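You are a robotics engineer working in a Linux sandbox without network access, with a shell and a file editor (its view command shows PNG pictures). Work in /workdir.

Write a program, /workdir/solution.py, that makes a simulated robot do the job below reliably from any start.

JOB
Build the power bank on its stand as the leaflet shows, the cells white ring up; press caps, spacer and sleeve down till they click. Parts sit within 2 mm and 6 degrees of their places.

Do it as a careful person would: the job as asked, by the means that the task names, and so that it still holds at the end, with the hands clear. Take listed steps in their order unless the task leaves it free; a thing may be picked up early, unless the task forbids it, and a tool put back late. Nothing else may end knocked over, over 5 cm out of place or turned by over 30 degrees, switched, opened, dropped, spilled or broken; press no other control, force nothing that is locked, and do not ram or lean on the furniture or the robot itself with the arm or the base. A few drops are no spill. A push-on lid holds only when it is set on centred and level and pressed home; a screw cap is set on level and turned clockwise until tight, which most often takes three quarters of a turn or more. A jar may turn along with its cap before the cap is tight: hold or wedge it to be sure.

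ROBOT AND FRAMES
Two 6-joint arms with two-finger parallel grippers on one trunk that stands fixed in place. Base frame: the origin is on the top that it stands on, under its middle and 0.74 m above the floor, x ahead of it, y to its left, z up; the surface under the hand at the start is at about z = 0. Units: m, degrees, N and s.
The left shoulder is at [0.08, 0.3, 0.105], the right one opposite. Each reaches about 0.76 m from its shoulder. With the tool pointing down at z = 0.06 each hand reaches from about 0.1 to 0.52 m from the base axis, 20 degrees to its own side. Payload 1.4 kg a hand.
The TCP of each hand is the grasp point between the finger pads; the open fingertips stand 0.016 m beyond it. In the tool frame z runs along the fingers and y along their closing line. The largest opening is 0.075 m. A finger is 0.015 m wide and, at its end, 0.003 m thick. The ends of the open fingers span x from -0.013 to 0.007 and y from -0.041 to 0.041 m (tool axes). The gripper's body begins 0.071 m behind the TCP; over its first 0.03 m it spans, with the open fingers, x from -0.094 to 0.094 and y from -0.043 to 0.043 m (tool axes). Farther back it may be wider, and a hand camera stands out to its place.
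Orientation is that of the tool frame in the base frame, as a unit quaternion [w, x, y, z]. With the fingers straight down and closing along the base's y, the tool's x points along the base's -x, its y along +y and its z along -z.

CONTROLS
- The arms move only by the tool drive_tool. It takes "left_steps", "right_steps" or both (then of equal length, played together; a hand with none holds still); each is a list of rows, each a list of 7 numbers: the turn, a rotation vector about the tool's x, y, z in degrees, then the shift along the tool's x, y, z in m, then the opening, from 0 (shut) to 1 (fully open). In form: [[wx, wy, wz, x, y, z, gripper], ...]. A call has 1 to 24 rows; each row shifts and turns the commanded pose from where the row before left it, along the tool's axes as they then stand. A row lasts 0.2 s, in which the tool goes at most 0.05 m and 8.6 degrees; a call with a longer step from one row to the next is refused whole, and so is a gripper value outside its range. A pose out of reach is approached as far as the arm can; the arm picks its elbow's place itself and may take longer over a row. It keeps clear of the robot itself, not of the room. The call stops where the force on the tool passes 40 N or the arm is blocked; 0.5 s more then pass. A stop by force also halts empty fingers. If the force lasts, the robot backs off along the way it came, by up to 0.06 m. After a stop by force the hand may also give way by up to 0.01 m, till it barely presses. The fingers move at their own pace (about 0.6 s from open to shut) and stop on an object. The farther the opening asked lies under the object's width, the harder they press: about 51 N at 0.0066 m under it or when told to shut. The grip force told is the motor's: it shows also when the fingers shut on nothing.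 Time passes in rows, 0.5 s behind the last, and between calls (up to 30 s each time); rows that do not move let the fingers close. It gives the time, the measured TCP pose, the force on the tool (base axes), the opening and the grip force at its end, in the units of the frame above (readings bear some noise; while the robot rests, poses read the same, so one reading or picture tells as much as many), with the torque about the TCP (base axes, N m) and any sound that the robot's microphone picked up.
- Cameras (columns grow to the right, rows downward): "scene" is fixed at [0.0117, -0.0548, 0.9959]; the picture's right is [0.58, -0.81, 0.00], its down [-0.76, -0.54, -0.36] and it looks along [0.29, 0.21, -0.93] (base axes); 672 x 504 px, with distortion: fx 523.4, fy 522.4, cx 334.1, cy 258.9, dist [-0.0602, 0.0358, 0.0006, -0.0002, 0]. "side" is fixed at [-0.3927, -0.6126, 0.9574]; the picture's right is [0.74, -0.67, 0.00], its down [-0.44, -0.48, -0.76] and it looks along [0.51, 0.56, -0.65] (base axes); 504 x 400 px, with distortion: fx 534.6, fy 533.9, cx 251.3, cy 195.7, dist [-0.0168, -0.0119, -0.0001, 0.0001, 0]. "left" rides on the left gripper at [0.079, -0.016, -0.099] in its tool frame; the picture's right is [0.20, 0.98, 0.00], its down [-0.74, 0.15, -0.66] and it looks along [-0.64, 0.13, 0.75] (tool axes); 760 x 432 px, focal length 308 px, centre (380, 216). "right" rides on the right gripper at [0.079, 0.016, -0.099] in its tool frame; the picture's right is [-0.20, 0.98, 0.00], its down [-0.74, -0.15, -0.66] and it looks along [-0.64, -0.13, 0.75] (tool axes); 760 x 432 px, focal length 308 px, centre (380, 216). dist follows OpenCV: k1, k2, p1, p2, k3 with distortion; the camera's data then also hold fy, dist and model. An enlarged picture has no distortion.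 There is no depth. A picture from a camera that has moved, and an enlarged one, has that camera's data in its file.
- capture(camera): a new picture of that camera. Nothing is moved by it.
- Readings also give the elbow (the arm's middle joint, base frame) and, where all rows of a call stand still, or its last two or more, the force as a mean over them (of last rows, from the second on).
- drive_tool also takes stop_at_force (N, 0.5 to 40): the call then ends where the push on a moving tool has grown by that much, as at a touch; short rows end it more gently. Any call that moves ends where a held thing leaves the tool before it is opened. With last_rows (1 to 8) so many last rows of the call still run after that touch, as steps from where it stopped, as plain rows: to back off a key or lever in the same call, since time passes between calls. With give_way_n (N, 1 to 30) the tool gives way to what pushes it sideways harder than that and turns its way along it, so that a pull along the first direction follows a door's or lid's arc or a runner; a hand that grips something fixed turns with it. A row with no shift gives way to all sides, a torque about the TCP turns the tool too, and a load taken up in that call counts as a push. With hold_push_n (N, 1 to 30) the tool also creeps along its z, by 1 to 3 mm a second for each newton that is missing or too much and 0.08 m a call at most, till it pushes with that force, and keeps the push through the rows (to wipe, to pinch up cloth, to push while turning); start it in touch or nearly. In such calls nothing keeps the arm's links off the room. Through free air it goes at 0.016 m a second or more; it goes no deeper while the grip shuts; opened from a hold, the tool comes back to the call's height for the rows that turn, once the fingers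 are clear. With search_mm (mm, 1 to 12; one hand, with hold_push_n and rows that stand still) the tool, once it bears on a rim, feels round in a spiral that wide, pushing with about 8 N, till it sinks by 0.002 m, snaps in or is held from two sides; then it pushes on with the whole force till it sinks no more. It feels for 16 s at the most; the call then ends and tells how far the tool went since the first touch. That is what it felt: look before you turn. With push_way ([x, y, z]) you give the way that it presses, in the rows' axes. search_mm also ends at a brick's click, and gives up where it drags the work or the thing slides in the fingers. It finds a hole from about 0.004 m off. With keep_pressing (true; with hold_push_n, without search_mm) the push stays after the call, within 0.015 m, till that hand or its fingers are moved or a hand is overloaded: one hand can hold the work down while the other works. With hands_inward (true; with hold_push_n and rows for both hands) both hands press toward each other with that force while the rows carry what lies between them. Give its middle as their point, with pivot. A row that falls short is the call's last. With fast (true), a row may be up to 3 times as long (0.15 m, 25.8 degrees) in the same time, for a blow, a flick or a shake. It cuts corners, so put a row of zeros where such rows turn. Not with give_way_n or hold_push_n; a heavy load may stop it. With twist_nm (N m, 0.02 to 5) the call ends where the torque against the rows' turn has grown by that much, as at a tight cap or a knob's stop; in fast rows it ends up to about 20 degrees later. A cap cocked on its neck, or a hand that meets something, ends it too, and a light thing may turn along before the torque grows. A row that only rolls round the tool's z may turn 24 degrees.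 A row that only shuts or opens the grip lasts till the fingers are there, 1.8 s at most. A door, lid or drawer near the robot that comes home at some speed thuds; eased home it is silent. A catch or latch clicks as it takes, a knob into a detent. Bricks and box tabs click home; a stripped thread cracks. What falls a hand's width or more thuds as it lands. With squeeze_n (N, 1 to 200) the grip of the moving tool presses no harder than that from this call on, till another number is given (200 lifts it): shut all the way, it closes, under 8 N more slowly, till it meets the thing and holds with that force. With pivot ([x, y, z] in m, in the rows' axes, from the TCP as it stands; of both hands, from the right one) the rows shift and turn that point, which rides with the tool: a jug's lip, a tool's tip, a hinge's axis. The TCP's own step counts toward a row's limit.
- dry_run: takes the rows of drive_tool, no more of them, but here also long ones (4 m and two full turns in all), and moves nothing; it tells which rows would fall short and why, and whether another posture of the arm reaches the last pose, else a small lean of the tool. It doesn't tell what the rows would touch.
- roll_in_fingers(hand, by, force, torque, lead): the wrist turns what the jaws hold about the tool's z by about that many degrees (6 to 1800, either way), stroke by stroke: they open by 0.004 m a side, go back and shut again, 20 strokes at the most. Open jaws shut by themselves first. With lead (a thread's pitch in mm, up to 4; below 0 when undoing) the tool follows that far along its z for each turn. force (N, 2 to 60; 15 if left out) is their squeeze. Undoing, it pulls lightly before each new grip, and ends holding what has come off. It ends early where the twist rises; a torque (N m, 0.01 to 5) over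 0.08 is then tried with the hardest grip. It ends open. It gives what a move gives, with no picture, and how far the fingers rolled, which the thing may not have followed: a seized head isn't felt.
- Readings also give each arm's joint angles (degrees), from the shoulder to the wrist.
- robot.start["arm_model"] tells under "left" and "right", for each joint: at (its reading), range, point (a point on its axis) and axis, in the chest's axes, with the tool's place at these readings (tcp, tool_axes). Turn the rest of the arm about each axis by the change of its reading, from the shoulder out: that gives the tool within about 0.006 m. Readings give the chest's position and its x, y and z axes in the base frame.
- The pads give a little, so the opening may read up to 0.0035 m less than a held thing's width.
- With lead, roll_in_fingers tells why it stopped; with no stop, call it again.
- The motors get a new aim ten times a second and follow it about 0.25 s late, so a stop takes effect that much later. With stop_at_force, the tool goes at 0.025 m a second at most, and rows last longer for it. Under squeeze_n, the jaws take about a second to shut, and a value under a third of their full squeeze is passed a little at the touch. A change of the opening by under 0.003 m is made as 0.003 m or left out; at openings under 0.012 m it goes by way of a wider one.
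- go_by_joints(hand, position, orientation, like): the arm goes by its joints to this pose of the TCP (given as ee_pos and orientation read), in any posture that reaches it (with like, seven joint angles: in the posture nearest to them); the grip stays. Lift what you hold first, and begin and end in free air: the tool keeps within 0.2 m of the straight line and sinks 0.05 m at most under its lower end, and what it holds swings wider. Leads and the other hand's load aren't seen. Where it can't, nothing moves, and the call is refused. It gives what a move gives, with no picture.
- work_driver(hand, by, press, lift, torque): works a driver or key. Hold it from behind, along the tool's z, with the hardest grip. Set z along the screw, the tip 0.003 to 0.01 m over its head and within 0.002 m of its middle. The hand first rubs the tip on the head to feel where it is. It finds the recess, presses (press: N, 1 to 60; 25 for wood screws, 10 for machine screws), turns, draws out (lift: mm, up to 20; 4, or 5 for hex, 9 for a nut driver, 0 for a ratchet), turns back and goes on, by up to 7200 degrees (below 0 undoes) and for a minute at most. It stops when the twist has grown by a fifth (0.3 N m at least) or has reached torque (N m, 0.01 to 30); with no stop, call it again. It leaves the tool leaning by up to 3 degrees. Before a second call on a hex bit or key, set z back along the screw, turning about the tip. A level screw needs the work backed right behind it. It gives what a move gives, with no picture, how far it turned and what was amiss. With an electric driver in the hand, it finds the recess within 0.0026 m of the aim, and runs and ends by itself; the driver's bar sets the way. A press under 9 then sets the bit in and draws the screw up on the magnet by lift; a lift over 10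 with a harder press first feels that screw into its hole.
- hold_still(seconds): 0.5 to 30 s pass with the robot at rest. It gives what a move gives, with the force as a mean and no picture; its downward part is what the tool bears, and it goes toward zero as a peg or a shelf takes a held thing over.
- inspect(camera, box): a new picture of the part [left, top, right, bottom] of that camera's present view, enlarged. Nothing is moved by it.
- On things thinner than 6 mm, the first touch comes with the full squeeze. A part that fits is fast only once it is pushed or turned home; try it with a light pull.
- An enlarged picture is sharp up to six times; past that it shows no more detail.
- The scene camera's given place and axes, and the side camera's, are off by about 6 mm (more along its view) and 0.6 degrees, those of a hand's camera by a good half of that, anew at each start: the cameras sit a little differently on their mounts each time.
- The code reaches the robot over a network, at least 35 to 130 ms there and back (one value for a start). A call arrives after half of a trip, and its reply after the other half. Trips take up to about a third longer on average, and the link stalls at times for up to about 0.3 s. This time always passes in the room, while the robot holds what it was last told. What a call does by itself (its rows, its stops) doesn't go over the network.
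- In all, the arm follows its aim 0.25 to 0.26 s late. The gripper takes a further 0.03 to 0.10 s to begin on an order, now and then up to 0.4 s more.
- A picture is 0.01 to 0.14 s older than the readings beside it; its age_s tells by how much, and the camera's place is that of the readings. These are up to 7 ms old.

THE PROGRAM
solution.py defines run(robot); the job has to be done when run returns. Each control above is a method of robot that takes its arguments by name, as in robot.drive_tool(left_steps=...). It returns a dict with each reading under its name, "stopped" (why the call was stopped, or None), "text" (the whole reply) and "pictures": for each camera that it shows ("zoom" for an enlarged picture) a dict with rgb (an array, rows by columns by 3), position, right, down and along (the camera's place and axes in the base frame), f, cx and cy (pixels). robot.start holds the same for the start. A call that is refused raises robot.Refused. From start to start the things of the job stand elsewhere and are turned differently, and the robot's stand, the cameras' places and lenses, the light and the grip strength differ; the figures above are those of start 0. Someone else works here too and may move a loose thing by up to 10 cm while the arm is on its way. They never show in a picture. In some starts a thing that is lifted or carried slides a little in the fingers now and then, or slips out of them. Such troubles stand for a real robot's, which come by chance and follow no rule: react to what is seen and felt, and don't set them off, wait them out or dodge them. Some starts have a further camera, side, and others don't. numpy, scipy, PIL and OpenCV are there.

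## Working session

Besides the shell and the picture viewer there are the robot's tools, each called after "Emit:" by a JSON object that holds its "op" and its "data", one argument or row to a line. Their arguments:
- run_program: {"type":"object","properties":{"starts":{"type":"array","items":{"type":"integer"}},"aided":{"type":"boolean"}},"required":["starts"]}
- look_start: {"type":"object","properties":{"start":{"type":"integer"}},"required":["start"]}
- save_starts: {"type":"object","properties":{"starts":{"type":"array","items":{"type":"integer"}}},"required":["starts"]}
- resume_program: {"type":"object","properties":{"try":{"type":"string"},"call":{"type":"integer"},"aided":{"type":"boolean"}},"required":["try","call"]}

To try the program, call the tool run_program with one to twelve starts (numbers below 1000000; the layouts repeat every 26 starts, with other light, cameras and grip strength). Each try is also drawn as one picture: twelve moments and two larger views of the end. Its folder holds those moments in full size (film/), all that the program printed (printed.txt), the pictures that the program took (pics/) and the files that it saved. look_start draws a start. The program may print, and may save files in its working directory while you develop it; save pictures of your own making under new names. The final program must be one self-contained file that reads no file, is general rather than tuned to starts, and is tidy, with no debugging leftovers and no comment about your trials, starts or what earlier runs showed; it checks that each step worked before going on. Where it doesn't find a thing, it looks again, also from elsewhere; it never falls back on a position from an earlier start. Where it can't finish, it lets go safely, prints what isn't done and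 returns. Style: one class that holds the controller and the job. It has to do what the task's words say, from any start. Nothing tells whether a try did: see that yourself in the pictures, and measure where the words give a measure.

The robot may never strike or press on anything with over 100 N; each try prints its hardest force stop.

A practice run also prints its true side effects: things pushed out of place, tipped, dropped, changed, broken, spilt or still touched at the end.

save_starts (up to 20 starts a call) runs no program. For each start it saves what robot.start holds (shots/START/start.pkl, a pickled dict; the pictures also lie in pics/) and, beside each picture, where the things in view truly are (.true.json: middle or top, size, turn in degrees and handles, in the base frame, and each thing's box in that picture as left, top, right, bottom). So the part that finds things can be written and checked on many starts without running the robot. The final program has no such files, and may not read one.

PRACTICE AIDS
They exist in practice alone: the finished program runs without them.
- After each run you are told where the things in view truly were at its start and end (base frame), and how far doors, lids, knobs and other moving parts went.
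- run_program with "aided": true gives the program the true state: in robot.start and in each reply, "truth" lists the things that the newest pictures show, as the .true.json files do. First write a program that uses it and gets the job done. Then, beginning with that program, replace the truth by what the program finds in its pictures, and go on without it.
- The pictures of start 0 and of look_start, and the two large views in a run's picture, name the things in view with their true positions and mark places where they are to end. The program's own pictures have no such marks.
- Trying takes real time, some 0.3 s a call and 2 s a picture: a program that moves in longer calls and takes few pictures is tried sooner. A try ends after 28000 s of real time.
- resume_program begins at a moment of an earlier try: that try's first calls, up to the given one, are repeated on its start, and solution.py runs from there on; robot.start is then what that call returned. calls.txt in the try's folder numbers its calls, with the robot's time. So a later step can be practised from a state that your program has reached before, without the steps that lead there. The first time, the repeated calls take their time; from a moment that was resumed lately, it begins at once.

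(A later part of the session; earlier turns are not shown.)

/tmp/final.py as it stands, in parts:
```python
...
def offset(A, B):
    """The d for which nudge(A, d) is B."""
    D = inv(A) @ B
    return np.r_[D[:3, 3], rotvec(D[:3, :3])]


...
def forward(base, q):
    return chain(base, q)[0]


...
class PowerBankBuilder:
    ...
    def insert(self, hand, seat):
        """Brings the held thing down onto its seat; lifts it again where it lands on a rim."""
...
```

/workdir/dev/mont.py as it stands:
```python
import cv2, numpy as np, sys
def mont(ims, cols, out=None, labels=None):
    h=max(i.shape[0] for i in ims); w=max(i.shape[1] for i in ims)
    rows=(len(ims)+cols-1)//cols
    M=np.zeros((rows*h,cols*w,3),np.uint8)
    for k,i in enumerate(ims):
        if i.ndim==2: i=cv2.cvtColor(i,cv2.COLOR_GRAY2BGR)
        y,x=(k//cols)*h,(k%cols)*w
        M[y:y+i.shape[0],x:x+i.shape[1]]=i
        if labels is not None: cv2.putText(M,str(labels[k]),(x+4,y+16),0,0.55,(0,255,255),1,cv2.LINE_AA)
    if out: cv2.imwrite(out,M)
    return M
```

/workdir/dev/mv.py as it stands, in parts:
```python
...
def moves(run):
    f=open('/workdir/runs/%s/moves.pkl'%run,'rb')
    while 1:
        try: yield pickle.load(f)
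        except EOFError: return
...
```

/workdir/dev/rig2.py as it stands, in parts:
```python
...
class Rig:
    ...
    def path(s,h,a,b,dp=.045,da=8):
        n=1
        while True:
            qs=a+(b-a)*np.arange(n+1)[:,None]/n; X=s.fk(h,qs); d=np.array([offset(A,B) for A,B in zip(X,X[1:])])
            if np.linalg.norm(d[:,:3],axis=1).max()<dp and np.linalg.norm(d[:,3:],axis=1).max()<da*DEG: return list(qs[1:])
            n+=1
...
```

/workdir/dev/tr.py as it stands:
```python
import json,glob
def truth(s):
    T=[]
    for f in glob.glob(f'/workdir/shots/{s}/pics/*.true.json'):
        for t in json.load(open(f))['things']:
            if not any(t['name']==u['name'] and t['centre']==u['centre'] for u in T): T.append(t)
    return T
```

```bash
cd /workdir && cat src/d_vision.py
```

```text
# ---------------------------------------------------------------- pictures

TABLE_COLOUR = np.array([85.0, 125.0, 104.0], np.float32)


def table_gain(rgb):
    """Gains that bring the green table top to its usual colour; None where it doesn't show."""
    r, g, b = (pixels := rgb[::4, ::4].reshape(-1, 3).astype(np.float32)).T
    table = pixels[(g > 1.3 * r) & (g > 1.06 * b) & (b > 1.05 * r) & (g < 2.6 * r) & (g > 40) & (g < 250)]
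    if len(table) < 0.04 * len(pixels):
        return None
    lit = table[table[:, 1] >= np.median(table[:, 1])]
    return TABLE_COLOUR / np.median(lit, axis=0)


def camera_pose(picture):
    axes = np.c_[picture['right'], picture['down'], picture['along']]
    return frame(Rotation.from_matrix(axes).as_matrix(), picture['position'])


def pixels(view, points):
    """Where points in the camera's axes lie in the view."""
    return points[..., :2] / np.maximum(points[..., 2:], 1e-3) * view.f + view.centre


def rays(view, where):
    where = (np.asarray(where, float) - view.centre) / view.f
    return np.concatenate([where, np.ones_like(where[..., :1])], -1)


def inside(view, where, border=0):
    height, width = view.image.shape[:2]
    return np.all((where >= border) & (where <= [width - 1 - border, height - 1 - border]), -1)


def sample(image, where):
    where = np.asarray(where, np.float32)
    return cv2.remap(image, where[..., 0], where[..., 1], cv2.INTER_LINEAR, borderMode=cv2.BORDER_REPLICATE)


def shrunk(view, factor):
    if factor <= 1:
        return view
    image = cv2.resize(view.image, None, fx=1 / factor, fy=1 / factor, interpolation=cv2.INTER_AREA)
    return Record(image=image, f=view.f / factor, centre=(view.centre + 0.5) / factor - 0.5)


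def coarsened(view):
    """The view at the size at which its colours are read."""
    if not hasattr(view, 'coarse'):
        view.coarse = shrunk(view, view.f / 1050)
    return view.coarse


def cropped(view, where, margin):
    low = np.maximum(where.min(0) - margin, 0).astype(int)
    high = (where.max(0) + margin).astype(int)
    return Record(image=view.image[low[1]:high[1], low[0]:high[0]], f=view.f, centre=view.centre - low)


def outline(view, X, shape, step, blockers=()):
    """Points on the edges that the shape shows from pose X in the camera's axes, about a step of pixels
    apart, with their outward normals in the picture, their colour weights and the share that is in sight.
    Blockers are (pose in the camera's axes, model, margin)."""
    eye = inv(X)[:3, 3]
    lines = [(points, weights, k, True) for k, (points, weights) in enumerate(shape.bodies) if weights]
    lines += [(points, weights, 0, False) for points, weights in shape.loops
              if (eye[2] > points[0, 2]) == (points[0, 2] > 0)]
    found = []
    for points, weights, owner, hull in lines:
        seen = apply(X, points)
        where = pixels(view, seen)
        a = cv2.convexHull(where.astype(np.float32), returnPoints=False)[:, 0] if hull else np.arange(len(points))
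        b = np.roll(a, -1)
        along = where[b] - where[a]
        length = np.linalg.norm(along, axis=1) + 1e-9
        count = int(np.clip(length.sum() / step, 10, 400))
        run = (np.arange(count) + 0.5) * length.sum() / count
        k = np.searchsorted(np.cumsum(length), run)
        t = 1 + (run - np.cumsum(length)[k]) / length[k]
        t = (t * seen[a[k], 2] / (t * seen[a[k], 2] + (1 - t) * seen[b[k], 2]))[:, None]
        sense = np.sign(np.sum(where[a, 0] * where[b, 1] - where[a, 1] * where[b, 0]))
        found.append(np.c_[points[a[k]] * (1 - t) + points[b[k]] * t, sense * unit(along[k])[:, ::-1] * [1, -1],
                           np.tile(weights, (count, 1)), np.full(count, owner)])
    found = np.vstack(found)
    points, owner = found[:, :3], found[:, 8]
    shown = np.ones(len(points), bool)
    for k, bounds in enumerate(shape.bounds):
        shown &= (owner == k) | ~hidden(eye, points + unit(points - eye) * (0.03 if shape.plain else -MM), bounds, 0.15 * MM)
    seen = apply(X, points)
    clear = shown & inside(view, pixels(view, seen), 4) & (seen[:, 2] > 0.02)
    for Y, other, margin in blockers:
        ends = apply(inv(Y), seen - unit(seen) * (2.5 * margin + 0.5 * MM))
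        for bounds in other.bounds:
            clear &= ~hidden(inv(Y)[:3, 3], ends, bounds, margin)
    found = found[clear]
    return found[:, :3], found[:, 3:5], found[:, 5:8], clear.sum() / max(shown.sum(), 1)


def edge_offsets(view, where, normals, weights, reach):
    """How far along each normal the best edge of the wanted colour lies, and whether there is one."""
    steps = np.arange(-reach - 3, reach + 4)
    line = where[:, None] + steps[None, :, None] * normals[:, None]
    aside = 1.5 * (normals[:, ::-1] * [-1, 1])[:, None]
    profile = np.einsum('ijk,ik->ij', sum(sample(view.image, line + k * aside) for k in (-1, 0, 1)) / 3, weights)
    fall = (profile[:, :-4] + 2 * profile[:, 1:-3] - 2 * profile[:, 3:-1] - profile[:, 4:]) / 6
    steps = steps[3:-3]
    peak = (fall[:, 1:-1] >= fall[:, :-2]) & (fall[:, 1:-1] >= fall[:, 2:])
    score = np.where(peak, fall[:, 1:-1] * np.exp(-0.5 * (steps / (0.8 * reach)) ** 2), -1)
    i, j = np.arange(len(where)), score.argmax(1)
    before, best, after = fall[i, j], fall[i, j + 1], fall[i, j + 2]
    fine = np.clip(0.5 * (before - after) / np.minimum(before - 2 * best + after, -1e-6), -0.5, 0.5)
    return steps[j] + fine, (score[i, j] > 0) & (best > 3)


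def pixel_rates(view, X, points, normals):
    """How far edge points move along their normals in the picture as the pose is nudged."""
    seen = apply(X, points)
    g = np.c_[normals, -np.sum(normals * seen[:, :2], 1) / seen[:, 2]] * view.f / seen[:, 2:] @ X[:3, :3]
    return np.c_[g, np.cross(points, g)]


def rough_pose(view, X, shape, prior, blockers):
    """The best match of the outline among poses that the prior allows, and the step of that search in pixels."""
    middle = (shape.low + shape.high) / 2
    rates = pixel_rates(view, X, np.tile(middle, (2, 1)), np.eye(2))
    scatter = rates @ prior @ rates.T
    reach = min(3 * np.sqrt(np.linalg.eigvalsh(scatter)[-1]) + 3, 300)
    factor = max(1.0, reach / 18)
    small = shrunk(view, factor)
    smooth = cv2.GaussianBlur(small.image, (0, 0), 0.9)
    slopes = [cv2.Sobel(smooth, -1, 1, 0) / -8, cv2.Sobel(smooth, -1, 0, 1) / -8]
    span = np.arange(-round(reach / factor), round(reach / factor) + 1)
    moves = np.stack(np.meshgrid(span, span), -1).reshape(-1, 2)
    unlikely = 0.02 * np.sum(moves @ np.linalg.inv(scatter / factor ** 2 + np.eye(2)) * moves, 1)
    toward = unit(X[:3, :3].T @ apply(X, middle))
    radius = (shape.high - shape.low)[:2].max() / 2 * small.f / X[2, 3]

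    def tries(sigma):
        count = min(int(2.5 * sigma * radius / 2 + 0.5), 5)
        return np.linspace(-2.5 * sigma, 2.5 * sigma, 2 * count + 1) if count else [0.0]

    best = (-np.inf, X, moves[0] * 0)
    variances, axes = np.linalg.eigh(prior[3:, 3:])
    for angle, scale in itertools.product(tries(np.sqrt(variances[-1])),
                                          tries(np.sqrt(toward @ prior[:3, :3] @ toward) / X[2, 3])):
        Y = nudge(X, np.r_[toward * scale * X[2, 3], axes[:, -1] * angle])
        points, normals, weights, _ = outline(small, Y, shape, max(2, radius / 9), blockers)
        if len(points) < 6:
            continue
        where = pixels(small, apply(Y, points))[:, None] + moves
        score = np.zeros(len(moves))
        for w in np.unique(weights, axis=0):
            these = np.all(weights == w, 1)
            fall = sum(sample(slope @ w.astype(np.float32), where[these]) * normals[these, k, None]
                       for k, slope in enumerate(slopes))
            score += np.clip(fall, -3, 6).sum(0)
        score = score / len(points) - unlikely
        if score.max() > best[0]:
            best = (score.max(), Y, moves[score.argmax()])
    _, Y, move = best
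    ray = unit(apply(Y, middle))
    swing = frame(rot(np.cross(ray, unit(rays(small, pixels(small, ray) + move)))))
    d = offset(X, Y) + prior @ rates.T @ np.linalg.solve(scatter + 1e-3 * np.eye(2), move * factor)
    Z = nudge(X, d)
    Z[:3, 3] += unit(apply(swing @ Y, middle)) * np.linalg.norm(apply(Z, middle)) - apply(Z, middle)
    return Z, factor


def fit_pose(view, X, shape, prior, blockers=()):
    """Fits the shape's edges to the view, starting from the expected pose X with its covariance.
    Gives the pose, the information that the picture holds about it, its pull against the expectation,
    the matched share of the edges in sight, and the share that is in sight; None where next to nothing is."""
    points, normals, _, _ = outline(view, X, shape, 12, blockers)
    if len(points) < 5:
        return None
    rates = pixel_rates(view, X, points, normals)
    reach = 2.5 * np.sqrt(np.sum(rates @ prior * rates, 1).mean())
    view = cropped(view, pixels(view, apply(X, shape.corners)), 3 * reach + 20)
    Y = X
    if reach > 9:
        Y, factor = rough_pose(view, X, shape, prior, blockers)
        reach = 4 * factor
    stiffness = np.linalg.inv(prior)
    for reach in (max(reach, 4), max(reach / 1.5, 4), max(reach / 2.5, 3), max(reach / 4, 3), 3):
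        level = shrunk(view, reach / 7)
        reach = int(round(min(reach, 7)))
        points, normals, weights, share = outline(level, Y, shape, 4, blockers)
        if len(points) < 8:
            return None
        where = pixels(level, apply(Y, points))
        offsets, good = edge_offsets(level, where, normals, weights, reach)
        goal = where + offsets[:, None] * normals
        for _ in range(3):
            miss = np.sum((goal - pixels(level, apply(Y, points))) * normals, 1)
            rates = pixel_rates(level, Y, points, normals)
            w = good / (1 + (miss / (0.35 * reach)) ** 2) ** 2 * min(1.0, 60 / len(points))
            information = rates.T @ (rates * w[:, None])
            Y = nudge(Y, np.linalg.solve(information + stiffness, rates.T @ (w * miss) + stiffness @ offset(Y, X)))
    close = max(1.2, 0.3 * MM * view.f / Y[2, 3])
    return Record(pose=Y, information=information, pull=stiffness @ offset(X, Y),
                  match=np.mean(good & (np.abs(miss) < close)), share=share, count=len(points))


def cell_end(view, X):
    """Which end of a cell shows where the pose X has its top: 1 for the white ring round the nub, -1 for the
    plain metal one, and 0 where it faces away."""
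    where = pixels(view, apply(X, [disc(radius, 64.3) for radius in np.linspace(2.5, 5.8, 10)]))
    if unit(inv(X)[:3, 3] - EZ * 0.064)[2] < 0.2 or not inside(view, where).all():
        return 0
    white = sample(view.image, where).min(-1)
    return np.sign(np.median(np.ptp(white, axis=0)) / white.mean() - 0.15)


def mosaic(whole, tiles, zoom):
    """One undistorted view from enlarged pictures of the same camera, evened out in brightness."""
    height, width = np.multiply(whole['rgb'].shape[:2], zoom)
    view = Record(image=np.zeros((height, width, 3), np.float32), f=whole['f'] * zoom,
                  centre=np.array([whole['cx'], whole['cy']]) * zoom - 0.5)
    gain = table_gain(whole['rgb'])
    gain = np.ones(3) if gain is None else gain
    for tile in tiles:
        k = view.f / tile['f']
        move = np.c_[np.eye(2) * k, view.centre - k * (np.array([tile['cx'], tile['cy']]) - 0.5)]
        rgb = tile['rgb'].astype(np.float32)
        same = cv2.warpAffine(whole['rgb'], np.c_[np.eye(2) * zoom / k, (0.5 * (zoom - 1) - move[:, 2]) / k],
                              rgb.shape[1::-1], borderMode=cv2.BORDER_REPLICATE)
        rgb *= (gain * np.median((same[::6, ::6] + 1.0) / (rgb[::6, ::6] + 1.0))).astype(np.float32)
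        cv2.warpAffine(rgb, move, (int(width), int(height)), view.image, borderMode=cv2.BORDER_TRANSPARENT)
    return view


# ---------------------------------------------------------------- finding things

# Ranges of log(red / green), log(blue / green) and brightness.
COLOURS = {
    'table': ((-0.56, -0.24), (-0.3, -0.09), (35, 255)),
    'card': ((0.03, 0.24), (-0.33, -0.1), (45, 230)),
    'bin': ((0.7, 2.5), (-0.45, 0.25), (30, 400)),
    'stand': ((-0.17, -0.035), (0.02, 0.16), (50, 170)),
    'holder': ((-0.12, 0.12), (-0.12, 0.12), (0, 80)),
    'foot cap': ((-0.2, 0.2), (-0.25, 0.2), (0, 62)),
    'plate': ((0.26, 0.65), (-0.55, -0.17), (60, 400)),
    'spacer': ((-0.1, 0.09), (-0.14, 0.02), (105, 400)),
    'cell': ((0.05, 0.8), (0.35, 1.3), (35, 400)),
    'bridge': ((0.8, 2.5), (-0.45, 0.25), (55, 400)),
    'board': ((-1.3, -0.45), (-0.7, -0.31), (35, 200)),
    'sleeve': ((-1.6, -0.25), (0.17, 1.0), (25, 400)),
    'top cap': ((-0.07, 0.05), (-0.045, 0.06), (100, 400)),
    'dust cap': ((0.42, 1.0), (-1.6, -0.65), (70, 400)),
}
BENCH = np.array([[-0.1, -0.62], [0.64, 0.82]])


def coloured(view, *names):
    """Mask of the pixels that have one of the named colours."""
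    if not hasattr(view, 'tints'):
        r, g, b = cv2.split(cv2.GaussianBlur(view.image, (0, 0), 0.8) + 1)
        view.tints = cv2.merge([np.log(r / g), np.log(b / g), np.maximum(np.maximum(r, g), b)])
    return np.any([cv2.inRange(view.tints, *np.transpose(COLOURS[name])) for name in names], 0)


def lookup(view, mask, points):
    """The mask's value at points given in the camera's axes; 0 outside the view."""
    scale = view.f / np.maximum(points[..., 2], 1e-3)
    u, v = (np.rint(points[..., k] * scale + view.centre[k]).astype(int) for k in (0, 1))
    within = (u >= 0) & (v >= 0) & (u < mask.shape[1]) & (v < mask.shape[0]) & (points[..., 2] > 0.02)
    return within * mask[v * within, u * within]


def likely_places(view, eye, kind, rest, count):
    """Places at which the resting thing's colour fills its outline and the bench shows round it, best first."""
    to_camera = inv(eye)
    corners = apply(rest, MODELS[kind].corners)
    low, high = corners.min(0), corners.max(0)
    size = (high - low)[:2] / 2
    heights = (0.8 * high[2], 0.45 * high[2]) if high[2] > 0.04 else (high[2],)
    scale = view.f / max(eye[2, 3], 0.1)
    kernel = cv2.getStructuringElement(cv2.MORPH_ELLIPSE, (2 * int(scale * min(0.013, size.min() * 1.15)) + 1,) * 2)
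    ground = coloured(view, 'card') if low[2] > 0.01 and kind != 'stand' else coloured(view, 'card', 'table')
    tinted = coloured(view, kind)
    if kind == 'cell':  # from above, little but its white top shows
        own = (cv2.dilate(tinted.astype(np.uint8), kernel) > 0) & ~ground
    else:
        speck = np.ones((1, 1) if kind == 'spacer' else (2, 2), np.uint8)
        own = cv2.morphologyEx(cv2.morphologyEx(tinted.astype(np.uint8), cv2.MORPH_OPEN, speck), cv2.MORPH_CLOSE, kernel) > 0
    way = rays(view, np.argwhere(own[::2, ::2])[:, ::-1] * 2) @ eye[:3, :3].T
    way = way[way[:, 2] < -0.1]
    pitch = np.clip(size.min() / 3, 3 * MM, 7 * MM)
    spots = np.rint((eye[:2, 3] + way[:, :2] * (heights[0] - eye[2, 3]) / way[:, 2:]) / pitch)
    spots = np.unique(spots @ [1, 1j]) * pitch
    spots = np.c_[spots.real, spots.imag, np.zeros(len(spots))]
    spots = spots[np.all((spots[:, :2] > BENCH[0]) & (spots[:, :2] < BENCH[1]), 1)]
    square = np.stack(np.meshgrid(np.linspace(-0.85, 0.85, 6), np.linspace(-0.7, 0.7, 3)), -1).reshape(-1, 2)
    border = np.array([(x, y) for x in np.linspace(-1, 1, 5) for y in (-1, 0, 1) if max(abs(x), abs(y)) == 1])
    within = np.vstack([np.c_[square * size, np.full(len(square), z)] for z in heights])
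    around = [np.c_[border * (size + 7 * MM), np.full(len(border), z)] for z in (low[2], high[2])]
    yaws = np.arange(0, np.pi, 10 * DEG) if size.max() > 1.2 * size.min() else np.zeros(1)
    scores = np.zeros((len(spots), len(yaws)))
    middles = apply(to_camera, spots)[:, None].astype(np.float32)
    for k, yaw in enumerate(yaws):
        R = to_camera[:3, :3] @ rot(EZ * yaw)
        clear = np.any([lookup(view, ground, middles + ring @ R.T) for ring in around], 0).mean(1)
        some = clear > 0.3
        spill = np.all([lookup(view, tinted, middles[some] + ring @ R.T) for ring in around], 0).mean(1)
        scores[some, k] = (lookup(view, own, middles[some] + within @ R.T).mean(1) - spill) * (0.3 + 0.7 * clear[some])
    places = []
    while len(places) < count and scores.size and scores.max() > 0.3:
        i, k = np.unravel_index(scores.argmax(), scores.shape)
        places.append(flat(*spots[i], yaws[k]))
        scores[np.linalg.norm(spots - spots[i], axis=1) < max(size.max(), 0.017)] = 0
    return places


def covered(view, patches, margin):
    """Mask of the pixels within a margin of convex patches: each is points in the camera's axes, and whether it is filled."""
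    mask = np.zeros(view.image.shape[:2], np.uint8)
    for points, filled in patches:
        if points[:, 2].min() > 0.03:
            hull = cv2.convexHull(np.rint(pixels(view, points)).astype(np.int32))
            cv2.polylines(mask, [hull], True, 1, int(2 * margin * view.f / points[:, 2].mean()) + 1)
            if filled:
                cv2.fillConvexPoly(mask, hull, 1)
    return mask > 0


def silhouette(view, X, shape, margin):
    """Mask of the pixels within a margin of a shape that has the pose X in the camera's axes."""
    return covered(view, [(apply(X, shape.corners), True)], margin)


def grown(mask, by):
    """The mask widened by so many pixels."""
    return cv2.distanceTransform((~mask).astype(np.uint8), cv2.DIST_L2, 3) <= by


def colour_votes(view, kind, explained, scale):
    """How much each pixel speaks for a thing of that kind: its colour does, unless the patch is too wide or
    is explained by something else, and bare ground speaks against it. The scale is in pixels to the metre."""
    size = (MODELS[kind].high - MODELS[kind].low) * scale
    own = cv2.morphologyEx((coloured(view, kind) & ~explained).astype(np.uint8), cv2.MORPH_OPEN, np.ones((2, 2), np.uint8)) > 0
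    gap, wide = min(0.011 * scale, 0.45 * size[1]), 0.8 * np.linalg.norm(np.sort(size)[:2])
    own = ~grown(~grown(own, gap), gap)
    own &= ~grown(~grown(~own, wide), 1.5 * wide)
    return np.where(own, 1, np.where(coloured(view, 'table', 'card'), -1, -0.25 * ~explained)).astype(np.float32)


def skin(shape, dice, count=120):
    """Points all over a shape, counted from its middle, and the outward area that each stands for."""
    hull = ConvexHull(shape.corners - shape.middle)
    corners = hull.points[hull.simplices]
    areas = np.linalg.norm(np.cross(corners[:, 1] - corners[:, 0], corners[:, 2] - corners[:, 0]), axis=1) / 2
    faces = np.searchsorted(np.cumsum(areas), (np.arange(count) + 0.5) * areas.sum() / count)
    return np.einsum('ij,ijk->ik', dice.dirichlet(np.ones(3), count), corners[faces]), hull.equations[faces, :3] / count


def likely_poses(sights, shape, rests, region, apart):
    """Poses, however tilted, in which a shape covers the most votes of all the sights, with their merits, best
    first. A sight is a view, its camera's pose and its votes; the region is a box for the shape's middle."""
    dice = np.random.default_rng(0)
    points, areas = np.float32(skin(shape, dice))

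    def merit(turns, middles):
        R = np.float32(np.swapaxes(turns.as_matrix(), 1, 2))
        where, facing = points @ R + np.float32(middles[:, None]), areas @ R
        lowest = where[..., 2].min(1)
        total = -(np.minimum(lowest, 0) / 0.02) ** 2 - 0.5 * np.abs(lowest) - 10 * np.abs(middles - middles.clip(*region)).sum(1)
        for view, eye, votes in sights:
            ray = where - np.float32(eye[:3, 3])
            shown = np.maximum(-np.sum(facing * unit(ray), -1), 0)
            total += np.sum(shown * lookup(view, votes, ray @ np.float32(eye[:3, :3])), 1)
        return total

    middles = [region.mean(0)]
    for view, eye, votes in sights:
        way = rays(view, dice.permutation(np.argwhere(votes > 0))[:, ::-1]) @ eye[:3, :3].T
        way = np.tile(way[way[:, 2] < -0.2], (1 + 4000 // (len(way) + 1), 1))
        heights = region[0, 2] + np.ptp(region[:, 2]) * dice.random((len(way), 1)) ** 2
        spots = eye[:3, 3] + way * (heights - eye[2, 3]) / way[:, 2:]
        middles += list(spots[np.all(spots == spots.clip(*region), 1)][:4000])
    middles = np.array(middles)
    turns = (Rotation.from_euler('xyz', dice.normal(0, [0.15, 0.15, 20], middles.shape))
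             * Rotation.from_matrix(dice.choice(rests, len(middles))[:, :3, :3]))
    scores, chosen = merit(turns, middles), []
    for _ in range(32):
        chosen.append(scores.argmax())
        scores[np.linalg.norm(middles - middles[chosen[-1]], axis=1) < 0.04] -= 0.03
        scores[chosen[-1]] = -np.inf
    turns, middles, parents = turns[chosen], middles[chosen], np.repeat(np.arange(32), 40)
    for scale in np.geomspace(1, 0.06, 22):
        steps = dice.normal(0, scale, (len(parents), 6)) * dice.random((len(parents), 6)) ** 2 * np.repeat([0.025, 0.7], 3)
        steps[::40] = 0
        turns, middles = Rotation.from_rotvec(steps[:, 3:]) * turns[parents], middles[parents] + steps[:, :3]
        scores = merit(turns, middles)
        best = np.arange(32) * 40 + scores.reshape(32, 40).argmax(1)
        best = best[np.argsort(-scores[best])]
        turns, middles, scores = turns[best], middles[best], scores[best]
    return [(frame(turns[k].as_matrix(), middles[k]) @ shift(*-shape.middle), scores[k]) for k in range(32)
            if np.all(np.linalg.norm(middles[:k] - middles[k], axis=1) > apart)]
```

```bash
cd /workdir && for f in src/*.py; do awk -v f=$(basename $f | cut -c1) 'length>120 && $0 !~ /self\.note\(/ {print f":"NR":"$0}' $f; done
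```

```text
c:39:                   [(rounded(121, 37.4, 16.4, 17), (0.5, 0.5, 0)), (rounded(114.8, 30.8, 13.1, 16.5), (-0.5, -0.5, 0))]),
c:40:    'holder': model([(slab(167.4, 43, 3, 0, 16), DARK)], [(disc(11, 16, x, steps=8, phase=0.5), DARK) for x in ROW * 32 / 21]),
d:91:        shown &= (owner == k) | ~hidden(eye, points + unit(points - eye) * (0.03 if shape.plain else -MM), bounds, 0.15 * MM)
d:288:        own = cv2.morphologyEx(cv2.morphologyEx(tinted.astype(np.uint8), cv2.MORPH_OPEN, speck), cv2.MORPH_CLOSE, kernel) > 0
d:318:    """Mask of the pixels within a margin of convex patches: each is points in the camera's axes, and whether it is filled."""
d:343:    own = cv2.morphologyEx((coloured(view, kind) & ~explained).astype(np.uint8), cv2.MORPH_OPEN, np.ones((2, 2), np.uint8)) > 0
d:369:        total = -(np.minimum(lowest, 0) / 0.02) ** 2 - 0.5 * np.abs(lowest) - 10 * np.abs(middles - middles.clip(*region)).sum(1)
d:393:        steps = dice.normal(0, scale, (len(parents), 6)) * dice.random((len(parents), 6)) ** 2 * np.repeat([0.025, 0.7], 3)
e:11:ARM_BALLS = np.array([(0.45, 0.55, 0, 0, 0, 0.04), (0, 1, 0, 0, 0, 0.05), (0, 0.75, 0.25, 0, 0, 0.04), (0, 0.5, 0.5, 0, 0, 0.04),
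e:70:    """Balls (x, y, z, radius, room to spare) that cover the gripper and the way of its closing fingers, in the tool's axes."""
e:73:        ((-29, -14, 1), 6, -16, 6, 1), ((-45, -24, -3), 11, -32, 11, 3), ((-80, -45, -8), 14, -50, 14, 4)) for x in xs]) * MM
e:88:    """Signed distance of points from the zones round the arms' bases and the pole that the robot keeps its hands out of."""
e:91:    return np.minimum(boxes.min(0), np.hypot(points[..., 0], points[..., 1]) - POLE_CONE[0] + POLE_CONE[1] * points[..., 2])
f:71:    part('sleeve', [(0, 19)], 71, 6, grips(29.4, [60, 46, 33]) + grips(29.4, [25], leans=(0, 10), cost=1), grips(29.4, [60], ALONG[1:]), [],
f:138:    return [flat(*apply(X, shape.middle)[:2], 0, np.arctan2(*X[1::-1, long]) - np.arctan2(*rest[1::-1, long])) @ flip @ rest
f:144:    return apply(X, shape.corners)[:, 2].max() - apply(X @ grip, EZ * TIP)[2] + 5 * MM * np.sin(tilt_of(X @ grip @ DOWN))
f:165:CLOSED_FINGERS = np.array([(x, y * (2.5 + 0.2 * up), 16 - up) for up in range(0, 33, 4) for x in (7, -5 - up) for y in (-1, 1)]) * MM
g:37:                             sag=np.zeros(6), friction=FRICTION, lag_cov=np.tile(np.diag([0.5 * DEG, 0.15 * DEG]) ** 2, (6, 1, 1)), opening=OPEN, held=None, anchored=False)
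g:47:                             centre=np.array([picture['cx'], picture['cy']]), size=np.array(picture['rgb'].shape[1::-1]))
g:142:            half = camera.size / 2 * np.clip(np.max((np.ptp(where, axis=0) + 40) / camera.size), 0.25 if camera.parent else 0.17, 1)
g:182:            open_to_view = other is thing or other is self.stand and aloft or (other.kind, thing.kind) == ('foot cap', 'plate')
g:195:        middles = [apply(self.pose(other), other.shape.middle) for other in self.found(thing.kind) if other is not thing]
g:265:                fit = None if self.taken(X, shape) else fit_pose(view, inv(eye) @ X, shape, level_spread(X, *sigma), view.fingers)
g:281:                options[thing.kind] = sorted((c for view in views for c in self.candidates(view, thing) if c.score > 0.62),
g:298:                    unseen += [(view, thing) for view in views if view is not best.view and not self.observe(view, thing, 0.85)]
g:306:        ground = cv2.morphologyEx(coloured(coarse, 'table', 'card').astype(np.uint8), cv2.MORPH_OPEN, np.ones((3, 3), np.uint8))
g:373:            sights.append((coarse, eye, colour_votes(coarse, thing.kind, covered(coarse, patches, 0.003), coarse.f / eye[2, 3])))
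g:385:            screened = np.any([self.distance(other, lines) < 0.008 for other in self.found() if other is not thing], (0, 1))
g:386:            edge_on = excess(0.4 - np.abs(unit(eyes) @ self.pose(thing)[:3, 2]), 0.15) * (thing.kind in ('plate', 'board'))
g:426:                    option.score += fit.count * max(2 * fit.match - 1, 0) * (1.2 if X[2, 2] > 0.7 else 1) * (1.1 if tilt == 1 else 1)
g:433:        rests = laid(thing.part, poses[0]) + [X for X in seats if np.linalg.norm(apply(X - poses[0], thing.shape.middle)) < 0.015]
g:457:            return [X for X, merit in likely_poses(sights, thing.shape, thing.part.rests, region, 0.05)[:3] if merit > 0.06]
g:556:                                                  orientation=np.roll(Rotation.from_matrix(X[:3, :3]).as_quat(), 1).tolist(),
g:564:            count = next(n for n in itertools.count(2) if np.all(strides(hand.base, np.linspace(path[-1], goal, n)) <= 1.05))
g:570:            if hand.anchored and body_room(hand, stretch).min() < 0.015 and 'fall short' in self.robot.dry_run(**rows)['text']:
g:631:        self.follow(hand, [*(hand.read + np.outer(eased(3 + int(np.abs(start - hand.read).max() / (3 * DEG))), start - hand.read)),
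g:703:            gaps = np.minimum(gaps, prism_distance(X, (radius, radius, height), radius, centres) - np.minimum(radii, 0.015) + own)
h:4:        """How near to its limits the arm comes as it takes the tool to the poses X, straight down from so much higher."""
h:18:        return np.array([shared + self.joint_costs(hand, X, rise) + excess(0.17 - radius, 0.04) + excess(radius - 0.33, 0.12)
h:66:        """Poses for the thing on the bare table, the place that each belongs to, and a cost for tightness and detour."""
h:81:            tips = X[..., :3, 3] + X[..., :3, 2] * (TIP - back) + np.multiply.outer([-0.5, 0.5], X[..., :3, 1] * widths[:, None])
h:97:        return self.crowding(X, 0.025, costs, [thing] + self.built() * (thing.parent is self.stand), part.widths + 0.014)
h:155:                total = costs[:, chosen] + excess(min(room[0], 0.008) - room.min(), 3 * MM) + excess(0.04 - room[-1], 0.015) + 15 * length
h:157:                    ends = np.array([flat(*middle + way * length, a * DEG) @ frame(p=-middle) @ X for a in range(0, 360, 45)])
h:203:        spots, _, tight = self.free_spots(thing, [turn(EZ, a * DEG) @ rest for a in range(0, 360, 30) for rest in rests])
h:210:        """The giver's pose in the air at which the other hand can take the held thing from above, and that hand's grip and width."""
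i:14:        postures = [self.posture(hand, shift(z=abs(aside) / 4) @ X @ shift(y=aside) @ inv(thing.pose)) for aside in asides]
i:15:        for q in sorted(postures, key=lambda q: excess(0.012 - self.clearance(hand, q), 0.004) + np.abs(q - hand.read).sum()):
i:38:        self.loosen(thing, level_spread(X, across, across, up, tilt, tilt, 0.01 if thing.kind == 'cell' and X[2, 2] > 0.7 else spin))
i:112:        self.take(hand, thing, X, spread(1, 0.3, 1, 1, 1.5, 0.5) + np.diag(np.r_[0.005 * askew[[0, 0, 0]], askew / 2] ** 2))
i:227:        self.follow(hand, [self.posture(hand, X @ hooking(DIPS[dip], share) @ PINCHES[pinch]) for share in eased(16)], None)
i:246:        self.follow(hand, [self.posture(hand, X @ hooking(DIPS[dip], share) @ PINCHES[pinch]) for share in 1 - eased(16)], None)
i:252:        """Sets the lying sleeve upright. Where its top end is hard to get at, it is first laid down the other way round."""
i:256:        costs = np.array([self.hook_costs(sleeve, self.pose(sleeve) @ end) + extra for end, extra in zip(ENDS, (0, 12 + reluctance))])
i:272:        return [t for kind in thing.part.guides for t in (cells[:2] if kind == 'cell' else self.built(kind)) if t is not thing]
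i:279:        return frame(axes[:3, :3], apply(origin, seat[:3, 3] + EZ * thing.part.lead)) @ shift(z=height - thing.part.lead)
i:349:            if not any([self.observe(view, guide, 0.6, (STILL, SHOVE)[:1 + (guide is self.stand)]) for guide in self.guides(thing)]):
i:527:            if self.clearance(hand, hand.read) < 0 < body_room(hand, self.posture(hand, shift(z=0.03) @ self.pose(hand))):
```

```bash
cd /workdir && sed -n 878,908p runs/059_start137/log.txt | cut -c1-150; echo; sed -n 884,912p runs/059_start146/log.txt | cut -c1-150; echo; for d in runs/05[4-9]*; do grep -h "fitted dust cap\|dust cap is not where it was let go\|dust cap does not go" $d/log.txt | sed 's/^[0-9]* //'; done | sort | uniq -c
```

```text
405 observe sleeve left f647 OK m0.89 s0.16 [-0.3 -0.1 -0.0 -0.1 -0.0 -0.4]
405 align dust cap [-0.76 -0.29 -0.00 -0.04 -0.31 0.21] 0.83
406    mv l 13 t691 d [-0.2 0.0 0.0 0.0 0.0 1.0] miss [0.19 0.00 0.00 -0.10 -0.10 0.08] F [0.3 -0.7 0.4]
407 observe dust cap left f644 OK m1.00 s0.38 [0.1 -0.0 -0.2 -0.1 -0.0 -0.1]
407 observe top cap left f644 OK m0.98 s0.43 [0.5 0.3 0.1 -0.0 -0.0 0.0]
407 observe sleeve left f644 OK m0.62 s0.16 [-0.1 -0.1 -0.0 0.0 0.0 -0.2]
407 align dust cap [-0.58 0.44 0.00 -0.07 -0.45 -0.94] 0.80
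408    mv l 13 t694 d [-0.4 0.0 0.0 0.0 0.4 -0.4] miss [-0.11 0.00 0.00 0.10 0.01 0.06] F [-0.2 0.1 -0.7]
409 observe dust cap left f642 OK m1.00 s0.37 [0.2 0.1 -0.2 -0.0 -0.2 -0.0]
409 observe top cap left f642 OK m0.99 s0.45 [-0.4 -0.1 -0.0 -0.1 0.1 0.0]
409 observe sleeve left f642 OK m0.89 s0.16 [-0.2 -0.0 -0.0 -0.0 0.0 -0.2]
409 align dust cap [0.62 -0.50 0.00 0.11 -0.29 -1.18] 0.90
410    mv l 13 t698 d [0.0 0.0 0.0 0.0 0.3 -0.1] miss [-0.10 0.00 -0.10 0.00 0.04 0.03] F [-1.0 0.2 -0.5]
411 observe dust cap left f640 OK m1.00 s0.39 [0.1 -0.0 -0.2 -0.0 -0.1 -0.1]
411 observe top cap left f640 OK m1.00 s0.43 [0.8 -0.2 0.3 -0.0 0.1 -0.2]
411 observe sleeve left f640 OK m0.88 s0.16 [-0.1 0.1 0.0 0.1 0.1 -0.2]
411 align dust cap [-0.16 0.33 0.00 0.29 -0.08 -1.10] 0.49
412    mv l 8 t700 d [0.0 3.1 0.0 0.0 0.0 0.0] miss [0.00 -0.27 0.10 -0.10 -0.10 0.00] F [-2.3 0.9 -1.1]
412 misfit dust cap [0.1 0.1 2.7 -0.1 0.1 -1.1] F [-1.1]
413 misfit dust cap [0.3 -0.5 1.5 -0.6 0.6 -1.2] F [2.0]
414 observe dust cap left f612 OK m1.00 s0.38 [-0.2 0.0 0.3 -0.0 0.1 0.0]
414 observe top cap left f612 OK m0.91 s0.35 [-0.0 -1.0 -0.4 -0.1 0.1 -0.1]
414 observe sleeve left f612 OK m1.00 s0.07 [-0.1 -0.1 0.0 0.0 0.0 -0.0]
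414 misfit dust cap [0.2 0.5 2.1 -0.5 0.5 -1.1] F [2.0]
417    mv l 5 t705 d [0.0 0.3 -5.5 5.2 0.0 0.0] miss [-0.03 -0.17 0.50 -0.43 -0.00 -0.03] F [-1.8 1.8 -1.1]
418 observe top cap left f534 OK m0.99 s0.58 [0.3 0.1 0.2 0.1 -0.1 -0.0]
418 observe sleeve left f534 OK m1.00 s0.17 [-0.2 0.0 0.2 0.1 0.1 -0.1]
418 observe dust cap left f534 NO m0.46 s0.84 [1.6 -3.8 0.4 0.5 0.3 3.0]
418 observe dust cap left f534 NO None
418 LOST dust cap [309 191 109]
418 TROUBLE the dust cap is not where it was let go

412 observe dust cap left f1230 OK m1.00 s0.33 [1.4 0.0 -1.5 -1.2 -1.6 0.4]
413 observe top cap left f307 OK m1.00 s0.94 [-2.1 2.9 0.6 0.1 0.2 -0.4]
413 observe sleeve left f307 OK m0.99 s0.32 [-0.2 -0.0 -0.2 0.0 0.1 0.2]
414    mv l 16 t701 d [8.5 8.0 -2.4 -7.8 2.1 9.3] miss [0.01 0.32 0.41 -0.13 -0.25 0.15] F [0.4 0.1 0.5]
415 observe dust cap left f506 OK m1.00 s0.34 [0.0 0.1 -0.0 0.0 -0.1 -0.0]
415 observe top cap left f506 OK m1.00 s0.69 [-0.7 0.6 -0.2 0.0 -0.2 -0.3]
415 observe sleeve left f506 OK m1.00 s0.15 [0.1 0.2 -0.0 0.3 -0.0 0.2]
415 align dust cap [0.28 -1.64 -0.00 0.04 -0.23 0.12] 1.68
416    mv l 13 t705 d [0.0 0.0 0.0 0.0 0.1 1.8] miss [-0.10 -0.10 -0.10 -0.10 0.17 -0.32] F [-0.1 0.4 -0.2]
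417 observe dust cap left f511 NO None
417 observe dust cap left f511 NO None
417 observe top cap left f511 OK m1.00 s0.68 [1.0 0.7 0.7 0.1 -0.2 -0.3]
417 observe sleeve left f511 OK m0.96 s0.15 [0.1 0.1 -0.1 0.3 -0.0 -0.1]
417 align dust cap [-0.45 0.02 -0.00 0.26 0.07 -1.27] 0.49
418    mv l 8 t707 d [0.0 2.3 0.0 0.0 0.0 0.0] miss [0.00 -0.37 0.20 -0.10 -0.10 0.00] F [-0.3 1.2 -0.2]
418 misfit dust cap [-0.4 -0.4 2.9 -0.1 0.2 -1.3] F [-0.2]
419 misfit dust cap [0.4 -0.3 2.4 -0.2 0.3 -1.4] F [2.2]
420 observe dust cap left f485 OK m1.00 s0.33 [-0.0 0.1 0.0 -0.0 -0.0 0.0]
420 observe top cap left f485 OK m1.00 s0.64 [0.6 -0.3 -0.3 -0.0 -0.1 -0.1]
420 observe sleeve left f485 OK m0.83 s0.15 [-0.0 -0.0 0.1 -0.3 0.0 0.0]
420 misfit dust cap [-0.2 0.0 2.7 -0.2 0.3 -1.3] F [2.2]
423    mv l 6 t712 d [-0.0 0.2 -6.0 5.8 -0.0 -0.0] miss [0.04 -0.09 0.08 -0.19 0.00 0.04] F [-1.7 1.8 -1.0]
424 observe top cap left f546 OK m0.95 s0.71 [0.2 -0.3 -0.3 -0.1 -0.1 -0.1]
424 observe sleeve left f546 OK m0.72 s0.12 [-0.0 -0.1 0.0 -0.0 0.0 0.0]
424 observe dust cap left f546 OK m1.00 s0.90 [0.3 -0.2 2.7 0.7 -2.7 0.2]
424 misfit dust cap [0.2 -0.1 3.7 0.6 -2.3 0.2] F []
424 fitted dust cap False 0
424 TROUBLE the dust cap is not home
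424 route left 0.0 [-42 8 0 30 -8 13 30 -8 13]

      1 TROUBLE the dust cap does not go in
      2 TROUBLE the dust cap is not where it was let go
      3 fitted dust cap False 0
     71 fitted dust cap True 1
```

```bash
cd /workdir && python3 - <<'EOF'
import pickle,numpy as np,sys
sys.path.insert(0,'dev')
from lib import *
def load(p):
    out=[]
    with open(p,'rb') as f:
        while True:
            try: out.append(pickle.load(f))
            except EOFError: return out
np.set_printoptions(precision=1,suppress=True,linewidth=200)
for run,a,b in (('059_start137',412,417),('059_start146',418,423)):
  for m in load(f'runs/{run}/moves.pkl'):
    if a<=m['n']<=b:
        X0,X1=forward(BASES[m['hand']],m['r0']),forward(BASES[m['hand']],m['r1'])
        print(m['n'],m['who'][:2],'moved',offset(X0,X1)[:3]*1e3,offset(X0,X1)[3:]/DEG,'F',m['F'])
EOF
grep -l "dust cap is not where it was let go" runs/*/log.txt; python3 dev/show.py 059_start137 411,414,418 "cols=3,gamma=.8"
```

```text
412 ['follow', 'follow'] moved [-1.2  0.1 13.1] [2.2 1.8 0.1] F [-2.3, 0.9, -1.1]
413 ['sink', 'insert'] moved [-0.3 -0.4  1.3] [0.5 0.5 0.1] F [-2.2, 0.4, 2.0]
415 ['relax', 'fit'] moved [-0.2 -0.3 -0.4] [ 0.1 -0.1 -0.1] F [0.7, -0.4, -0.7]
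416 ['grip', 'release'] moved [ 0.5  0.3 -0.4] [-0.1 -0.1 -0. ] F [1.4, 0.1, -0.1]
417 ['follow', 'follow'] moved [  0.8   0.3 -21.4] [-0.1 -0.1 -0. ] F [-1.8, 1.8, -1.1]
418 ['follow', 'follow'] moved [-0.  -0.3  9.8] [ 1.6  1.1 -0. ] F [-0.3, 1.2, -0.2]
419 ['sink', 'insert'] moved [-0.7  0.1  0.6] [0.1 0.1 0.1] F [-1.8, 0.7, 2.2]
421 ['relax', 'fit'] moved [-0.4 -0.4 -0.9] [-0.1 -0.1  0. ] F [1.2, -1.9, 0.1]
422 ['grip', 'release'] moved [ 0.4  0.3 -0. ] [-0.  0.  0.] F [1.2, -0.5, -0.2]
423 ['follow', 'follow'] moved [ -0.7   0.5 -25.3] [-0.2 -0.1  0. ] F [-1.7, 1.8, -1.0]
runs/048_start44/log.txt
runs/056_start126/log.txt
runs/059_start137/log.txt
```

View /workdir/v/a.png

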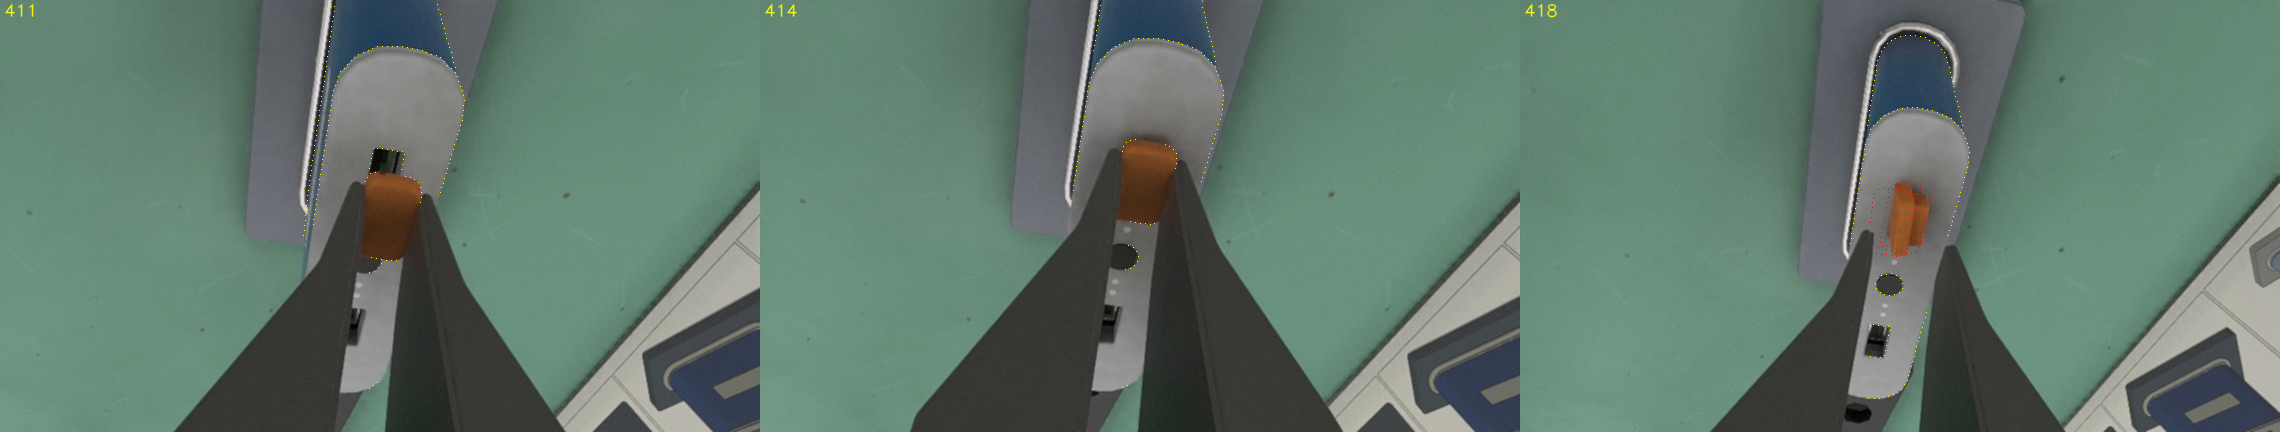

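```bash
cd /workdir && python3 - <<'EOF'
import glob,re,numpy as np,collections
for kind in ('dust cap','top cap'):
  rows=[]
  for p in sorted(glob.glob('runs/04[4-9]*/log.txt')+glob.glob('runs/05*/log.txt')):
    held=[]
    for l in open(p):
        if 'align '+kind in l: held=[]
        m=re.match(r'\d+ misfit '+kind+r' \[(.*?)\] F \[(.*?)\]',l)
        if m and m[2]: held.append((float(m[1].split()[2]),float(m[2].split()[0])))
        elif m and held: rows.append((*held[-1],float(m[1].split()[2]),len(held),p[5:17])); held=[]
        elif kind+' is not where it was let go' in l and held: rows.append((*held[-1],99,len(held),p[5:17])); held=[]
  a=np.array([r[:4] for r in rows]); print(kind,len(a))
  for lo,hi in ((-9,1),(1,1.5),(1.5,2),(2,2.3),(2.3,2.6),(2.6,3),(3,9)):
    s=a[(a[:,0]>=lo)&(a[:,0]<hi)]
    if len(s): print(lo,hi,len(s),'F',np.percentile(s[:,1],[10,50,90]).round(1),'after',np.percentile(s[:,2],[10,50,90]).round(1),'bad',(s[:,2]>3).sum())
  print([r for r in rows if r[2]>3])
  for lo,hi in ((-9,0),(0,1.5),(1.5,3),(3,20)):
    s=a[(a[:,1]>=lo)&(a[:,1]<hi)]; print('F',lo,hi,len(s),'bad',(s[:,2]>3).sum())
EOF
sed -n 266,290p src/i_handle.py
```

```text
dust cap 127
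-9 1 13 F [0.8 3.3 7.5] after [-0.1  0.6  1.1] bad 0
1 1.5 9 F [0.  1.4 4.9] after [-0.4  0.2  1. ] bad 0
1.5 2 16 F [-0.2  1.1  3. ] after [0.2 0.6 0.9] bad 0
2 2.3 23 F [-0.3  1.9  5.1] after [-0.2  0.4  1.4] bad 2
2.3 2.6 22 F [0.2 1.9 6.7] after [-0.1  0.6  1.5] bad 0
2.6 3 33 F [0.4 1.8 6.2] after [0.1 1.  2.7] bad 3
3 9 11 F [ 0.6  2.5 10.1] after [0.4 1.  1.9] bad 0
[(2.6, 3.4, 99, 3, '048_start44/'), (2.1, 3.9, 3.7, 3, '048_start53/'), (2.8, 5.1, 99, 3, '056_start126'), (2.1, 2.0, 99, 3, '059_start137'), (2.7, 2.2, 3.7, 3, '059_start146')]
F -9 0 10 bad 0
F 0 1.5 45 bad 0
F 1.5 3 32 bad 2
F 3 20 40 bad 3
top cap 62
1 1.5 2 F [2.7 3.2 3.7] after [1.3 1.5 1.6] bad 0
1.5 2 8 F [-0.4  1.8  3.8] after [1.  1.6 2.2] bad 0
2 2.3 9 F [-0.7  2.4  4.2] after [1.6 1.9 2. ] bad 0
2.3 2.6 12 F [-0.1  1.9  4.5] after [1.3 1.6 1.8] bad 0
2.6 3 14 F [-0.5  1.8  4.9] after [1.4 1.9 2.2] bad 0
3 9 17 F [3.1 3.5 4.5] after [1.6 1.8 2.3] bad 0
[]
F -9 0 14 bad 0
F 0 1.5 4 bad 0
F 1.5 3 14 bad 0
F 3 20 30 bad 0

    # ------------------------------------------------------------ fitting

    def guides(self, thing):
        """The built parts that show the thing's place: of the cells, the two that are nearest to it."""
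        cells = sorted(self.built('cell'), key=lambda t: np.linalg.norm(self.relative(t, thing)[0][:2, 3]))
        return [t for kind in thing.part.guides for t in (cells[:2] if kind == 'cell' else self.built(kind)) if t is not thing]

    def place_of(self, thing, seat, height=0.0):
        """The thing's pose at a height over its seat, going by where the part that takes it really sits."""
        base = self.built(thing.part.guides[0])[0]
        origin, stand = self.pose(base) @ inv(base.seat), self.pose(self.stand)
        axes = stand @ turn(EZ, yaw_of(inv(stand) @ origin)) @ seat
        return frame(axes[:3, :3], apply(origin, seat[:3, 3] + EZ * thing.part.lead)) @ shift(z=height - thing.part.lead)

    def misfit(self, thing, seat):
        """How far the thing is off its seat: sideways at its worse end, in height, and in tilt."""
        miss = offset(self.place_of(thing, seat), self.pose(thing))
        self.note('misfit', thing, miss)
        return sideways(miss, thing.shape), miss[2], np.linalg.norm(miss[3:5])

    def crossing(self, hand, entry, q):
        """The posture, and the held thing's miss, when the shoulder alone lowers it from q to its entry."""
        q = q.copy()
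        for _ in range(3):
```

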